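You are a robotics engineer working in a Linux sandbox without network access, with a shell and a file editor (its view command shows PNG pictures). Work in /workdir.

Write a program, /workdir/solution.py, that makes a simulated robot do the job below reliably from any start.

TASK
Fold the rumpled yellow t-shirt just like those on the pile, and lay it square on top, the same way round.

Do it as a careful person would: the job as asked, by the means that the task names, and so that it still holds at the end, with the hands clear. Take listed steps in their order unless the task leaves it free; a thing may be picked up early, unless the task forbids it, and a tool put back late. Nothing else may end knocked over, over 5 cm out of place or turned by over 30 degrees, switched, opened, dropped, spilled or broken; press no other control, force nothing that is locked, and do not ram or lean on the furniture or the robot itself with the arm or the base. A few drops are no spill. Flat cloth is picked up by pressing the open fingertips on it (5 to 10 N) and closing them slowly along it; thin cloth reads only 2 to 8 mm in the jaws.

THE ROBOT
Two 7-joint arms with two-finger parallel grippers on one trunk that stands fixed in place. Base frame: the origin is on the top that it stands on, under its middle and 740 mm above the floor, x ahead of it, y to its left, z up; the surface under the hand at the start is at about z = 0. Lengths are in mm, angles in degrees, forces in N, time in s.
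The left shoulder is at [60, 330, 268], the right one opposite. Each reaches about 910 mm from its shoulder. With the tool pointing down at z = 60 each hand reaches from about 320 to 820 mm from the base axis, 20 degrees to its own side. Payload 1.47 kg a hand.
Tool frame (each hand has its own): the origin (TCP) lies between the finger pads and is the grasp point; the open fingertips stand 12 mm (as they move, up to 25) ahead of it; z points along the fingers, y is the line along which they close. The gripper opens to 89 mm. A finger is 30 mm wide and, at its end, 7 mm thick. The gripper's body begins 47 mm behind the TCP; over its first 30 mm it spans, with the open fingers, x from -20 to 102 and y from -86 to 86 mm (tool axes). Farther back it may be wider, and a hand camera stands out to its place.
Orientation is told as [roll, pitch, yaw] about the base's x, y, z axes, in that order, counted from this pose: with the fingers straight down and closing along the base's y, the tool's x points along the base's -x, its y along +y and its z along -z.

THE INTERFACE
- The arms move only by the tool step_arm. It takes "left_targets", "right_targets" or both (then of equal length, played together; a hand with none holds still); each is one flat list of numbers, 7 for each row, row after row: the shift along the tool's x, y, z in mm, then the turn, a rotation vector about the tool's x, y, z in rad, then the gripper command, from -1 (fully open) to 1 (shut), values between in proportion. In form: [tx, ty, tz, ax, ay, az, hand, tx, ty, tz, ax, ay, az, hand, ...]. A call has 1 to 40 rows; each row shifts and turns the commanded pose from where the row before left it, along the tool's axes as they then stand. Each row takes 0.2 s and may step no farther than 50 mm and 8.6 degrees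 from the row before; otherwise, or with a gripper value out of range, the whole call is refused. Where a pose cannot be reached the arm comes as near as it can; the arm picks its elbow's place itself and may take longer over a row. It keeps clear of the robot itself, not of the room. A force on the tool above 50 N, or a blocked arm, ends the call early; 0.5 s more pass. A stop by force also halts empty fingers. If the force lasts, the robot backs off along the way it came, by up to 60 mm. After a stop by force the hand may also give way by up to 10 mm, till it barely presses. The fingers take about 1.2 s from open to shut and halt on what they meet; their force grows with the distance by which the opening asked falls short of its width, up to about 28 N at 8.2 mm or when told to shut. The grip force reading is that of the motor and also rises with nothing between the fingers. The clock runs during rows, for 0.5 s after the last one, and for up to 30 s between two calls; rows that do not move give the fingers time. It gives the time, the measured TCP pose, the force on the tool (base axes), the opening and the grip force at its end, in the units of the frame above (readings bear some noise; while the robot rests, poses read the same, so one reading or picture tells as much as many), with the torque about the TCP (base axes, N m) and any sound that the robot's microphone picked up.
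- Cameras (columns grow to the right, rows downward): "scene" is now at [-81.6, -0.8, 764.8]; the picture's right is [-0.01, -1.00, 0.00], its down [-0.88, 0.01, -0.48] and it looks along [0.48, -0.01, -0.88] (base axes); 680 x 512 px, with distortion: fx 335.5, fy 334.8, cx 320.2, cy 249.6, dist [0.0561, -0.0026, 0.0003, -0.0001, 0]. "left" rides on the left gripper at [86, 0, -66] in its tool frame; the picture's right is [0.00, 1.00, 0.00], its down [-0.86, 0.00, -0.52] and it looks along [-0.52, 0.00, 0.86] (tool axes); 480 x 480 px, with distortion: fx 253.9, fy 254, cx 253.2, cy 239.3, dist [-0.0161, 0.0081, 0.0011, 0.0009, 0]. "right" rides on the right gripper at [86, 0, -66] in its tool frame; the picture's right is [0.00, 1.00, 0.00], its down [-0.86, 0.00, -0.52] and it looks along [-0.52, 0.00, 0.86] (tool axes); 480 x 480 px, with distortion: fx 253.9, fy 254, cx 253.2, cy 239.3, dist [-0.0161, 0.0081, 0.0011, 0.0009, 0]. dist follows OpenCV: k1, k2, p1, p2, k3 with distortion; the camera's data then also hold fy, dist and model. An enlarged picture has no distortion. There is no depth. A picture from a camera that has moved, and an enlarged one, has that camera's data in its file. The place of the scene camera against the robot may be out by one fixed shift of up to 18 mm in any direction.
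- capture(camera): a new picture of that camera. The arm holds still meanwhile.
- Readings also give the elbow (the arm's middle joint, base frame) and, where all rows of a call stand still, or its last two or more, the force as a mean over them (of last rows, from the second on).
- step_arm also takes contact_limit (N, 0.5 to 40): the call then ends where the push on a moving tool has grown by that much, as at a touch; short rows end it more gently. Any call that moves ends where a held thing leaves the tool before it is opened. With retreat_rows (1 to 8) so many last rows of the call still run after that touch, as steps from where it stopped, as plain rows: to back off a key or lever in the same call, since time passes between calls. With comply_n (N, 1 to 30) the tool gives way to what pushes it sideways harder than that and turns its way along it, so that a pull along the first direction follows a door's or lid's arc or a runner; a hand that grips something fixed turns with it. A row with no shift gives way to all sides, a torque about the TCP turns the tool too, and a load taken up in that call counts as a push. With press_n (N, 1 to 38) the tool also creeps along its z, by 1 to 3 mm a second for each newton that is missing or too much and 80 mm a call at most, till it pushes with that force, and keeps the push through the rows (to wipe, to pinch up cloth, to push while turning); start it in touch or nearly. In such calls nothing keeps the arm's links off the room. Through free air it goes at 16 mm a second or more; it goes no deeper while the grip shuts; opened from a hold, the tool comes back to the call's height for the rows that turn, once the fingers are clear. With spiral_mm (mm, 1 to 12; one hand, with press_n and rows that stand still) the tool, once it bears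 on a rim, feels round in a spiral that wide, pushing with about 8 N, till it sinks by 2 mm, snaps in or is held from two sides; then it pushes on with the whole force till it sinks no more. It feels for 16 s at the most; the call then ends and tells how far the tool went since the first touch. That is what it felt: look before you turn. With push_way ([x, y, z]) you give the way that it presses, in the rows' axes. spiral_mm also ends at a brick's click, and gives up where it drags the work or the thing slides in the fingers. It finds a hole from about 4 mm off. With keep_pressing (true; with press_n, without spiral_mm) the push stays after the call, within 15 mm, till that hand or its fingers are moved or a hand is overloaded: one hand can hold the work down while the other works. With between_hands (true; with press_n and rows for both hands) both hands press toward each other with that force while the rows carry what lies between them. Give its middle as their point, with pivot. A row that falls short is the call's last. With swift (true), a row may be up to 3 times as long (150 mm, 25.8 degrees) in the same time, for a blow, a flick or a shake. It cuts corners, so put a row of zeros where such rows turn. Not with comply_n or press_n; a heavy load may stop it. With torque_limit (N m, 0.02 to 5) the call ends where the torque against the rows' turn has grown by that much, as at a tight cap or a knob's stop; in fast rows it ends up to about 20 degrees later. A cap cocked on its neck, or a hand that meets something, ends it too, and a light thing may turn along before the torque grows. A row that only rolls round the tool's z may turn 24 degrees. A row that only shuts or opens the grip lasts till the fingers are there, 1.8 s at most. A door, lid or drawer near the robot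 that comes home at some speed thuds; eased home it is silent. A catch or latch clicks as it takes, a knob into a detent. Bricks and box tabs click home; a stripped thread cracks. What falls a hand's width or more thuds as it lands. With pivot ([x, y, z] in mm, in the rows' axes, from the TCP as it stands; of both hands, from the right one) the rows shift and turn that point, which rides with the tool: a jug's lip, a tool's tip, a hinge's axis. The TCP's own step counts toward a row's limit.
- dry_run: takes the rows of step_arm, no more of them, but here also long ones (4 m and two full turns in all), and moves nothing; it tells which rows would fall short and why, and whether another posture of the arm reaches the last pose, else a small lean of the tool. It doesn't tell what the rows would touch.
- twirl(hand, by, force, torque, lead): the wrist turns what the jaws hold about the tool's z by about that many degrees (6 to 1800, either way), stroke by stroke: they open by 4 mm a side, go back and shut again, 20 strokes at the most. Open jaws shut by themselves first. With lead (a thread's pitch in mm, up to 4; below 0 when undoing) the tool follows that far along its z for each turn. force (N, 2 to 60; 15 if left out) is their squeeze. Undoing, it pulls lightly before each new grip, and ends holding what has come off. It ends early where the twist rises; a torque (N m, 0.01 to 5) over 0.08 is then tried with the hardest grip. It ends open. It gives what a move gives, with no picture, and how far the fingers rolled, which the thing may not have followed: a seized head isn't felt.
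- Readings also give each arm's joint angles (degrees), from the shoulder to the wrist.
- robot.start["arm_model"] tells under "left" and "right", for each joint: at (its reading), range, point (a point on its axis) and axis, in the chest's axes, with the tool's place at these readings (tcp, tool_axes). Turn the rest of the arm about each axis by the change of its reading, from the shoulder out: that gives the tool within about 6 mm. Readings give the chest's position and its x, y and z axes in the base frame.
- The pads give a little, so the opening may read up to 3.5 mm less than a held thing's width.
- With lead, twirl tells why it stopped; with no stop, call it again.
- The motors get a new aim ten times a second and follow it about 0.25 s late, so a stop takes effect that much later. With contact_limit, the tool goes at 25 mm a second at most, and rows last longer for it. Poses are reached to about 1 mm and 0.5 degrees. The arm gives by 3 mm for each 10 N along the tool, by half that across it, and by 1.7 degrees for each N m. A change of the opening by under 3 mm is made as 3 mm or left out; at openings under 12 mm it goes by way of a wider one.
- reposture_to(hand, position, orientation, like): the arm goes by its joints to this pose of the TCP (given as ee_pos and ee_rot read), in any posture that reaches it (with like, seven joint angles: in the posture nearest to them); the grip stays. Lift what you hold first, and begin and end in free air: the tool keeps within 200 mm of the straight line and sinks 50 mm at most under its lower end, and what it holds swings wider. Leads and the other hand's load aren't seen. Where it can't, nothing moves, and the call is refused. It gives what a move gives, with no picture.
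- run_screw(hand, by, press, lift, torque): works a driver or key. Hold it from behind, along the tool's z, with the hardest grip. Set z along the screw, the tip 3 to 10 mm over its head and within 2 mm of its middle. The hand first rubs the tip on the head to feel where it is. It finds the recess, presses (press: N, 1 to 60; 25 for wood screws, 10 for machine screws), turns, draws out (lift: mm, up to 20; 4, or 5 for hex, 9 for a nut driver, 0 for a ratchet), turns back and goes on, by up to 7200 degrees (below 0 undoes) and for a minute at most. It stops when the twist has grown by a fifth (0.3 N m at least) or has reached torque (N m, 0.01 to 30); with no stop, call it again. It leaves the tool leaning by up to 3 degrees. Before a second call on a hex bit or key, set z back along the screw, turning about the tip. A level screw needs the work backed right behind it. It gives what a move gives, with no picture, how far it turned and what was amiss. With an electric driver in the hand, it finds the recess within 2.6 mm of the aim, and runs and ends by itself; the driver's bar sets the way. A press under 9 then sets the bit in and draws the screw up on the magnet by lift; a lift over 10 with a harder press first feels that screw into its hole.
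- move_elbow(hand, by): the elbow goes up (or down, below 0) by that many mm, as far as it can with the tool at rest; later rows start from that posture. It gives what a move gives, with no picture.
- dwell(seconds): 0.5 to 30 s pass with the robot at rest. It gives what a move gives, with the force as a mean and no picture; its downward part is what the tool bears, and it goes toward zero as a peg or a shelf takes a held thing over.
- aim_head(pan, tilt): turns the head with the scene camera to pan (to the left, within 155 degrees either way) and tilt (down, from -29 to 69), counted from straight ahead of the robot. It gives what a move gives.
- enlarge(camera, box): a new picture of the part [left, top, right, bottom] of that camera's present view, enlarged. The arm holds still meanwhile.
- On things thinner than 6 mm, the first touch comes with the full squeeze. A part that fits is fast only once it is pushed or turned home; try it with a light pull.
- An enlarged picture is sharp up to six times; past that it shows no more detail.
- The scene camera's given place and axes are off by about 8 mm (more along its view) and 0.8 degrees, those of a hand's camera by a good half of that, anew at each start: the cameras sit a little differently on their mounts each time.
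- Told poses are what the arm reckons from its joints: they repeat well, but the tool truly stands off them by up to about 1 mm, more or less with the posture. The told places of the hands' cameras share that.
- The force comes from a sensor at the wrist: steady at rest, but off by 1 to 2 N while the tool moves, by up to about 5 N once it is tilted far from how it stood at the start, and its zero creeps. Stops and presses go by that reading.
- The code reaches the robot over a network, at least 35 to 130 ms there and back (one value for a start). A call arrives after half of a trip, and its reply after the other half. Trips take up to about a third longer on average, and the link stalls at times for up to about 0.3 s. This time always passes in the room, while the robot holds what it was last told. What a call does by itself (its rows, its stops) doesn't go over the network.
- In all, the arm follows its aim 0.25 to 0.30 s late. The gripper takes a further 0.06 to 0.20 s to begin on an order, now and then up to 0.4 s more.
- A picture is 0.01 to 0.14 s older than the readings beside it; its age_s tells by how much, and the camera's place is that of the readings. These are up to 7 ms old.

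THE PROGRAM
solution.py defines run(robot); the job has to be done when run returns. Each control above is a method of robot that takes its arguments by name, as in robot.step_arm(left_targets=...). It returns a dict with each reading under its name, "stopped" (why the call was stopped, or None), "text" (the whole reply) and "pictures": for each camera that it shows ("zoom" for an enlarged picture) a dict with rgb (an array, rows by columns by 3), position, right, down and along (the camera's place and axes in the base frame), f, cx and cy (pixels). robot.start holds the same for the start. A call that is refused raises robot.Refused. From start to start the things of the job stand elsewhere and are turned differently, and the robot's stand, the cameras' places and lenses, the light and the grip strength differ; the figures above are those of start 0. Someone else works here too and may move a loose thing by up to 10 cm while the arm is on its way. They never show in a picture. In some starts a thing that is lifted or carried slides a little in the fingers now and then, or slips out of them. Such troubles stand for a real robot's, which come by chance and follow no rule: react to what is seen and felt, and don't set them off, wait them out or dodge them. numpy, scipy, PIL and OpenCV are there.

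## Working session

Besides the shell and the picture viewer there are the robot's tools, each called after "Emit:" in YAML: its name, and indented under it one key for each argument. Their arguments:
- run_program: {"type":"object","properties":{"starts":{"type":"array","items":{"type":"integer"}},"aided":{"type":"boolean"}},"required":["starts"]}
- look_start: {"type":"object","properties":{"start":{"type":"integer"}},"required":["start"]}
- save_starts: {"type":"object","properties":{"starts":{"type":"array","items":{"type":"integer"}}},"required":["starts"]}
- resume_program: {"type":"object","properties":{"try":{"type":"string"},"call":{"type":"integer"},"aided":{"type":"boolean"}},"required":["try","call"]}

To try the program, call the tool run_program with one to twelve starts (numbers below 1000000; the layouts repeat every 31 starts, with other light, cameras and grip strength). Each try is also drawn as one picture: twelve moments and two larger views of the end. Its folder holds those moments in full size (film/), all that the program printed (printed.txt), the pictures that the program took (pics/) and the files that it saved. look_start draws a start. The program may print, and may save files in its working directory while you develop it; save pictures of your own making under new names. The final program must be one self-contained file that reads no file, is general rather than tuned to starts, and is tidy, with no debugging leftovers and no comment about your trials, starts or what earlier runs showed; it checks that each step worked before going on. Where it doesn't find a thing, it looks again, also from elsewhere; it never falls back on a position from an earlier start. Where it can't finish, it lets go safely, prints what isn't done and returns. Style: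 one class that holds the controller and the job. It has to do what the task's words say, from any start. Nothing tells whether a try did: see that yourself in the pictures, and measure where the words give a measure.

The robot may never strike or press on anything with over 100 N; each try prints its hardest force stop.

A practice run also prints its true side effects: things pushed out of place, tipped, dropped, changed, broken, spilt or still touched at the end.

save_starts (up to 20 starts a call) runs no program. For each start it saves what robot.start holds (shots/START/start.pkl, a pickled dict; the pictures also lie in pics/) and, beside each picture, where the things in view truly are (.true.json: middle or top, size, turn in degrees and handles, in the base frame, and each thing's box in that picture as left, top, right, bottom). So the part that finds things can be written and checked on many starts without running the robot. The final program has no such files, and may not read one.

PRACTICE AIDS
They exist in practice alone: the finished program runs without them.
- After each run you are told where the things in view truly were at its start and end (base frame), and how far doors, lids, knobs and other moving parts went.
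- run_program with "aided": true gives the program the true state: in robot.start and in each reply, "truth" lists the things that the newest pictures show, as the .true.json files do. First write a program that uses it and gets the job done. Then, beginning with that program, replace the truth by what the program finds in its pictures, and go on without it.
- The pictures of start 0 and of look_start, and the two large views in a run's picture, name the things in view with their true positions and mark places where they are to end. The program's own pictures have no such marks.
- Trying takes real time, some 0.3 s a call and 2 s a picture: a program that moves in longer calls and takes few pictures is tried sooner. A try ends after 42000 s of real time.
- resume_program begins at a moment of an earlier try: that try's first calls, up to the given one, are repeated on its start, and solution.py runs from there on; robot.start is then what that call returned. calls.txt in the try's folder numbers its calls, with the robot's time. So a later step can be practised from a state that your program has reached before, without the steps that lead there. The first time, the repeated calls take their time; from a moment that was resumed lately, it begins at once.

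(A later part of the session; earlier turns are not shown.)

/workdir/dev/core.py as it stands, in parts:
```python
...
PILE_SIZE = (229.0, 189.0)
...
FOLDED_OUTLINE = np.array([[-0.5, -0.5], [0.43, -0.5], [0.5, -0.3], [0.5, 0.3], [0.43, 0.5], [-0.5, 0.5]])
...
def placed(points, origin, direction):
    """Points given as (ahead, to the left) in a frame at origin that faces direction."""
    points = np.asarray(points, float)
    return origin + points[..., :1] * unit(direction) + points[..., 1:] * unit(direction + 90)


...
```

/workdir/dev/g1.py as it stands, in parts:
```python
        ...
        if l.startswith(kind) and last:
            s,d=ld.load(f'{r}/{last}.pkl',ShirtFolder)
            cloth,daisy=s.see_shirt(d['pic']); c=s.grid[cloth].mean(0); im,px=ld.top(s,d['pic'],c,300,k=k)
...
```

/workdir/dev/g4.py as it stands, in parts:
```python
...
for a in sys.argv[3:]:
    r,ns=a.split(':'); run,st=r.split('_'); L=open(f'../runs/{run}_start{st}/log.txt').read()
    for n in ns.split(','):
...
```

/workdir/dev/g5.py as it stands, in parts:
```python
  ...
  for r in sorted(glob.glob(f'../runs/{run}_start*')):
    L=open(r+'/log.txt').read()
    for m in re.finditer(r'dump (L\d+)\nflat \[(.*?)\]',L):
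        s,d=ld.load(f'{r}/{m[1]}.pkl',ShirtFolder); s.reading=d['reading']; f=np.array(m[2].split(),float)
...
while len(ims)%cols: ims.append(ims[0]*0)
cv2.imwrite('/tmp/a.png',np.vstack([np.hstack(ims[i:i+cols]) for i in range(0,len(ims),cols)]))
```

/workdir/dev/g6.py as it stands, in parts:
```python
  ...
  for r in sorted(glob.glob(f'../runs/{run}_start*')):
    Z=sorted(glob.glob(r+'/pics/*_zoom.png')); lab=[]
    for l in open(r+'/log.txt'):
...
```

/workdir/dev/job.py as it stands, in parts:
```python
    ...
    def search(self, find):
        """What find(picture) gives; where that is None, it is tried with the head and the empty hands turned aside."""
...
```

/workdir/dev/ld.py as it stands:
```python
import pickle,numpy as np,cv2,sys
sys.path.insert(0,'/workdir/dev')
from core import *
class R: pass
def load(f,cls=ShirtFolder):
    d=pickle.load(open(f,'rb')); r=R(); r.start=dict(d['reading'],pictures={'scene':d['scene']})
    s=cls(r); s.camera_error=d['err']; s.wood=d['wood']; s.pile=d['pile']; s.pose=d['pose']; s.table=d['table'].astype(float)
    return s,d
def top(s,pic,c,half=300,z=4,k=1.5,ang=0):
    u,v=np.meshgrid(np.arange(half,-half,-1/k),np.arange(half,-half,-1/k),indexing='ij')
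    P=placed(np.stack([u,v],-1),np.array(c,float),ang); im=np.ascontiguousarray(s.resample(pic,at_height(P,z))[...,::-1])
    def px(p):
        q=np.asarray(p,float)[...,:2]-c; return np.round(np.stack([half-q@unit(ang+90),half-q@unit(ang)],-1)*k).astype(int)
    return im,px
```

```bash
cd /workdir/dev; cat > g8.py <<'E'
"""g8.py w RUN_START...: strip, carried, laid"""
import sys,re,glob,pickle,numpy as np,cv2
exec(open('core.py').read()+open('job.py').read())
import ld
w=int(sys.argv[1]); rows=[]
def fit(im,t=''):
    k=w/max(im.shape[:2]); im=cv2.resize(im,None,fx=k,fy=k,interpolation=cv2.INTER_AREA); o=np.zeros((w,w,3),np.uint8); im=im[:w,:w]; o[:im.shape[0],:im.shape[1]]=im
    cv2.putText(o,t,(3,13),0,.42,(255,255,0),1); return o
for a in sys.argv[2:]:
    run,st=a.split('_'); r=f'../runs/{run}_start{st}'; Z=sorted(glob.glob(r+'/pics/*_zoom.png')); n=-1; row=[]; last=None; prev=''
    for l in open(r+'/log.txt'):
        if l.startswith('zoom'):
            n+=1
        if l.startswith('t=') and prev.startswith('zoom') and row: row.append(fit(cv2.imread(Z[n]),'carried'))
        if l.startswith('dump'): looks=(last,l.split()[1]); last=looks[1]
        if l.startswith('flat'): fl=last
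        if l.startswith('strip'):
            f=np.array(re.search(r'\[(.*?)\]',l)[1].split(),float); row=[]
            for nm in (fl,*looks):
                s,d=ld.load(f'{r}/{nm}.pkl',ShirtFolder); im,px=ld.top(s,d['pic'],placed([215,0],f[:2],f[2]),250,k=w/500,ang=f[2],z=8)
                cv2.polylines(im,[px(placed([[0,90],[440,90],[440,-90],[0,-90]],f[:2],f[2]))],True,(255,0,0),1); row.append(fit(im,st+nm))
        if l.startswith('laid'):
            s,d=ld.load(f'{r}/{last}.pkl',ShirtFolder); s.camera_error=np.zeros(6)
            im,px=ld.top(s,d['pic'],s.pile[:2],150,z=78,k=w/300,ang=s.pile[2]); cv2.polylines(im,[px(placed(FOLDED_OUTLINE*PILE_SIZE,s.pile[:2],s.pile[2]))],True,(255,0,0),1)
            row.append(fit(im,re.sub(r'\. *',' ',l[5:-1]))); break
        prev=l
    if row: rows.append(np.hstack((row+[row[0]*0]*5)[:5]))
cv2.imwrite('/tmp/a.png',np.vstack(rows))
E
python g8.py 340 018_220 018_225 018_244 018_245 018_239; cd ../runs; for s in 220 225 244 245 239; do echo "== $s"; awk '/^survey/{n++} n==1' 018_start$s/log.txt | grep -v "^zoom\|^dump\|^pile" | head -22 | cut -c1-150 | grep -v "^t=" | head -12; done
```

```text
== 220
survey [[97.0, 107.0], [109.0, 111.0], [86.0, 92.0], [89.0, 91.0]] 6336.0 [-47.05403463  -0.19509509]
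dry 121 every row is in reach {'left': [210.0, -298.0, 97.0, -87.0, -24.0, -13.0, 0.0], 'right': [205.0, -423.0, 97.0, -87.0, 3.0, 28.0, 0.0]}
     l [346, 82, 33, -85, 1, -12, 50] at [346.0, 81.4, 33.7] miss 0.6 F [0.2, 0.0, 0.2] w 50.4 0.0 q [50, 4, -9, 153, 33, 16, -74]
     r [356, -39, 35, -85, -2, 28, 50] at [355.9, -39.9, 34.7] miss 1.2 F [-0.2, 0.0, -0.9] w 49.6 0.1 q [7, 11, 34, 147, 65, 18, 63]
     l [346, 82, 33, -85, 1, -12, 0] at [347.7, 78.2, 29.7] miss 5.1 F [-0.6, -0.2, 7.4] w 5.9 16.0 q [50, 5, -8, 153, 35, 16, -76]
     r [356, -39, 35, -85, -2, 28, 0] at [356.5, -35.8, 32.2] miss 4.2 F [-0.8, -1.1, 8.0] w 6.4 13.7 q [7, 12, 34, 146, 66, 17, 62]
     l [426, -285, 259, -87, 1, -12, 0] at [425.2, -284.2, 255.7] miss 3.4 F [0.0, -0.1, 0.7] w 5.9 15.8 q [56, 43, 2, 54, 5, 71, -30]
     r [433, -410, 257, -87, -2, 28, 0] at [433.5, -410.3, 253.5] miss 3.1 F [-0.2, -0.5, -1.5] w 5.9 12.4 q [-14, -8, -12, 123, 23, 81, 54]
     l [210, -298, 97, -87, -24, -13, 0] at [211.0, -297.4, 98.3] miss 1.9 F [1.8, 0.5, 3.9] w 5.9 15.5 q [58, 41, 14, 86, 23, 53, -32]
     r [205, -423, 97, -87, 3, 28, 0] at [205.4, -423.9, 98.6] miss 2.4 F [2.8, -0.1, 4.1] w 6.7 13.6 q [-34, -36, -25, 170, 6, 63, 32]
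     l [210, -298, 104, -87, -24, -13, 30] at [209.5, -296.5, 102.8] miss 1.6 F [-1.1, 0.0, 2.2] w 29.7 0.1 q [58, 40, 14, 86, 23, 54, -32]
     r [205, -423, 104, -87, 3, 28, 30] at [204.4, -422.7, 103.9] miss 0.4 F [0.4, -0.6, -1.0] w 29.7 0.0 q [-34, -38, -25, 170, 6, 65, 32]
== 225
survey [[95.0, 104.0], [114.0, 117.0], [92.0, 96.0], [87.0, 89.0]] 6340.0 [-52.40256734   4.41561051]
dry 135 every row is in reach {'left': [378.0, 580.0, 95.0, 112.0, -28.0, -24.0, 0.0], 'right': [404.0, 451.0, 93.0, 112.0, 10.0, 43.0, 0.0]}
     l [409, 56, 33, 88, 0, -12, 50] at [409.0, 56.2, 33.2] miss 0.2 F [-0.5, -0.1, 0.3] w 50.0 0.0 q [2, 16, 33, 140, 5, 20, 116]
     r [405, -70, 36, 88, 1, 36, 50] at [404.8, -69.2, 34.2] miss 1.6 F [0.3, 0.9, 0.4] w 50.0 0.2 q [84, 22, -56, 142, 91, 47, -136]
     l [409, 56, 33, 88, 0, -12, 0] at [409.7, 54.2, 30.5] miss 3.3 F [-1.9, 0.0, 8.4] w 6.6 16.4 q [2, 17, 32, 140, 5, 20, 116]
     r [405, -70, 35, 88, 1, 36, 0] at [406.7, -64.2, 32.5] miss 6.8 F [-0.7, 1.0, 9.4] w 5.6 19.2 q [83, 23, -56, 142, 92, 47, -136]
     l [154, 491, 259, 112, 4, -11, 0] at [152.3, 490.2, 255.5] miss 4.0 F [-0.1, -0.4, -0.2] w 6.6 16.0 q [-25, -65, -30, 152, -15, 93, 74]
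     r [203, 370, 255, 112, -13, 33, 0] at [201.0, 368.6, 250.1] miss 5.2 F [-0.3, 1.1, 0.0] w 5.6 17.8 q [85, 30, -14, 85, 43, 44, -64]
     l [378, 580, 95, 112, -28, -24, 0] at [377.8, 581.3, 95.2] miss 1.3 F [-0.9, -0.4, 1.0] w 6.6 16.0 q [-7, 33, -37, 103, 16, 88, 60]
     r [404, 451, 93, 112, 10, 43, 0] at [404.2, 452.6, 99.1] miss 6.6 F [-2.6, -0.5, 5.7] w 5.6 17.8 q [72, 70, -13, 48, 46, 21, -77]
     l [378, 580, 104, 112, -28, -24, 30] at [377.7, 580.9, 103.6] miss 0.7 F [-0.6, 0.2, 0.1] w 29.7 0.1 q [-7, 32, -38, 102, 16, 90, 60]
     r [404, 451, 103, 112, 10, 43, 30] at [405.4, 451.2, 103.4] miss 1.0 F [1.4, 1.0, 1.4] w 29.0 0.0 q [72, 70, -13, 48, 45, 22, -76]
== 244
survey [[97.0, 107.0], [110.0, 112.0], [86.0, 92.0], [91.0, 93.0]] 6340.0 [-47.53301575  -1.16668545]
dry 83 every row is in reach {'left': [282.0, -32.0, 92.0, 79.0, 29.0, -34.0, 0.0], 'right': [265.0, -151.0, 98.0, 79.0, 22.0, 8.0, 0.0]}
     l [386, 240, 35, 90, 0, -28, 50] at [384.5, 240.5, 35.1] miss 1.1 F [-0.9, 0.7, -0.4] w 50.0 0.1 q [22, 2, -18, 154, 56, 35, 45]
     r [386, 123, 33, 90, 0, 12, 50] at [386.0, 123.4, 33.3] miss 0.4 F [0.1, -0.1, 0.7] w 50.0 0.1 q [15, 36, 39, 116, -28, 29, -20]
     l [386, 240, 35, 90, 0, -28, 0] at [386.8, 236.4, 32.2] miss 5.0 F [-1.0, 0.6, 6.9] w 6.0 16.6 q [22, 3, -17, 154, 58, 35, 43]
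     r [386, 123, 33, 90, 0, 12, 0] at [386.6, 126.4, 30.7] miss 4.2 F [-0.3, 0.7, 7.7] w 8.8 3.9 q [15, 36, 38, 116, -29, 28, -19]
     l [518, -76, 257, 79, -5, -28, 0] at [517.5, -78.2, 250.7] miss 6.3 F [-0.9, 0.7, 0.2] w 6.0 16.0 q [29, 19, 5, 94, 28, 59, 100]
     r [496, -195, 259, 79, 2, 12, 0] at [497.7, -197.0, 255.0] miss 4.7 F [-0.2, 0.4, -0.1] w 5.6 22.1 q [-24, -8, 34, 121, 17, 63, -77]
     l [282, -32, 92, 79, 29, -34, 0] at [284.3, -32.3, 94.5] miss 3.1 F [0.8, -0.1, 4.3] w 6.0 17.1 q [14, 19, 59, 164, 38, -48, 105]
     r [265, -151, 98, 79, 22, 8, 0] at [264.6, -151.6, 98.0] miss 0.5 F [1.1, 0.3, 2.1] w 6.0 22.3 q [56, -44, -23, 181, -54, 28, 3]
     l [282, -32, 103, 79, 29, -34, 30] at [282.7, -31.6, 102.7] miss 0.9 F [-0.7, 1.3, 0.2] w 29.9 0.0 q [12, 14, 62, 164, 38, -44, 106]
     r [265, -151, 104, 79, 22, 8, 30] at [263.9, -152.1, 103.0] miss 1.2 F [-0.5, 0.1, 0.1] w 29.9 0.0 q [57, -46, -23, 181, -52, 30, 1]
== 245
survey [[108.0, 117.0], [100.0, 102.0], [84.0, 89.0], [94.0, 96.0]] 6120.0 [-37.70959939  -3.45496173]
dry 82 left hand would fall short: row 11 (row 11: the arm would meet the other arm; short by 12.0 mm and 1.0 degrees; another posture of the arm reac
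dry 84 every row is in reach {'left': [287.0, -265.0, 97.0, -79.0, 24.0, -16.0, 0.0], 'right': [309.0, -400.0, 94.0, -79.0, 30.0, 26.0, 0.0]}
     l [408, 113, 34, -95, -2, -20, 50] at [407.6, 112.6, 35.5] miss 1.4 F [0.0, -0.1, 0.2] w 50.4 0.1 q [34, 9, -6, 144, 49, 26, -111]
     r [396, -19, 34, -95, 2, 20, 50] at [396.5, -18.9, 33.2] miss 1.4 F [-0.1, 0.1, 0.2] w 50.4 0.1 q [-73, -36, 112, 136, 82, 45, 73]
     l [408, 113, 34, -95, -2, -20, 0] at [410.0, 109.5, 32.5] miss 5.0 F [1.3, -0.2, 7.4] w 7.7 17.8 q [34, 10, -5, 144, 50, 25, -112]
     r [396, -19, 34, -95, 2, 20, 0] at [397.0, -16.6, 30.9] miss 4.1 F [-1.4, 0.3, 9.3] w 6.7 9.2 q [-74, -37, 113, 135, 83, 45, 73]
     l [517, -219, 258, -79, 4, -20, 0] at [515.7, -218.9, 252.3] miss 5.9 F [0.0, 0.0, -0.1] w 6.4 15.7 q [46, 37, 2, 67, 11, 60, -36]
     r [544, -353, 258, -79, -4, 20, 0] at [542.1, -353.2, 256.9] miss 2.1 F [-0.2, 0.6, -0.1] w 6.4 9.1 q [-51, 9, 42, 105, 13, 76, 67]
     l [287, -265, 97, -79, 24, -16, 0] at [288.7, -266.3, 98.7] miss 3.2 F [1.6, 0.3, 4.0] w 7.2 17.2 q [88, 31, -18, 108, -26, 22, 17]
     r [309, -400, 94, -79, 30, 26, 0] at [309.3, -401.5, 94.5] miss 1.2 F [0.6, 0.7, 1.0] w 6.4 9.0 q [-57, -29, 16, 172, 60, 56, -9]
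     l [287, -265, 104, -79, 24, -16, 30] at [287.0, -266.0, 103.1] miss 1.0 F [-0.1, 0.1, 0.0] w 30.1 0.2 q [88, 30, -17, 108, -25, 23, 17]
== 239
survey [[101.0, 111.0], [108.0, 110.0], [86.0, 91.0], [93.0, 95.0]] 6212.0 [-45.08101556  -1.60189131]
dry 167 every row is in reach {'left': [184.0, -297.0, 97.0, -71.0, -20.0, -19.0, 0.0], 'right': [210.0, -431.0, 97.0, -71.0, 12.0, 25.0, 0.0]}
     l [367, 60, 33, -96, -1, -12, 50] at [367.3, 59.5, 32.4] miss 1.2 F [0.0, 0.5, 0.0] w 50.4 0.1 q [68, 10, -27, 145, 39, 24, -90]
     r [353, -70, 34, -96, 2, 20, 50] at [351.3, -69.2, 35.5] miss 1.7 F [0.3, 0.0, 0.3] w 49.7 0.1 q [1, 6, 42, 153, 52, 12, 88]
     l [367, 60, 33, -96, -1, -12, 0] at [368.8, 57.5, 29.0] miss 5.3 F [0.9, 0.5, 6.4] w 6.4 11.6 q [67, 11, -26, 145, 41, 22, -92]
     r [353, -70, 34, -96, 2, 20, 0] at [353.6, -65.9, 30.6] miss 5.4 F [0.5, -1.3, 8.4] w 6.0 21.3 q [1, 8, 41, 152, 51, 10, 88]
     l [389, -227, 259, -71, 4, -11, 0] at [388.9, -227.6, 252.6] miss 6.4 F [0.2, 0.0, -0.2] w 6.0 11.8 q [72, 27, -18, 81, 12, 62, -19]
     r [433, -355, 258, -71, -6, 19, 0] at [432.6, -355.5, 254.5] miss 3.6 F [0.2, -0.2, -0.5] w 6.0 20.1 q [-11, -11, -3, 124, 16, 79, 52]
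     l [184, -297, 97, -71, -20, -19, 0] at [184.8, -297.6, 98.2] miss 1.7 F [0.9, 0.3, 1.5] w 6.0 11.9 q [73, 34, 0, 97, 38, 42, -26]
     r [210, -431, 97, -71, 12, 25, 0] at [211.6, -431.8, 96.6] miss 1.4 F [1.5, 0.9, 2.3] w 6.0 20.9 q [-33, -39, -32, 172, 5, 60, 12]
     l [184, -297, 104, -71, -20, -19, 30] at [184.1, -297.6, 104.1] miss 0.5 F [-0.2, 0.3, -0.1] w 30.0 0.1 q [73, 33, -1, 97, 38, 43, -26]
     r [210, -431, 104, -71, 12, 25, 30] at [211.4, -431.2, 103.1] miss 1.1 F [0.3, 0.1, -0.2] w 30.0 0.0 q [-34, -41, -31, 172, 5, 61, 13]
```

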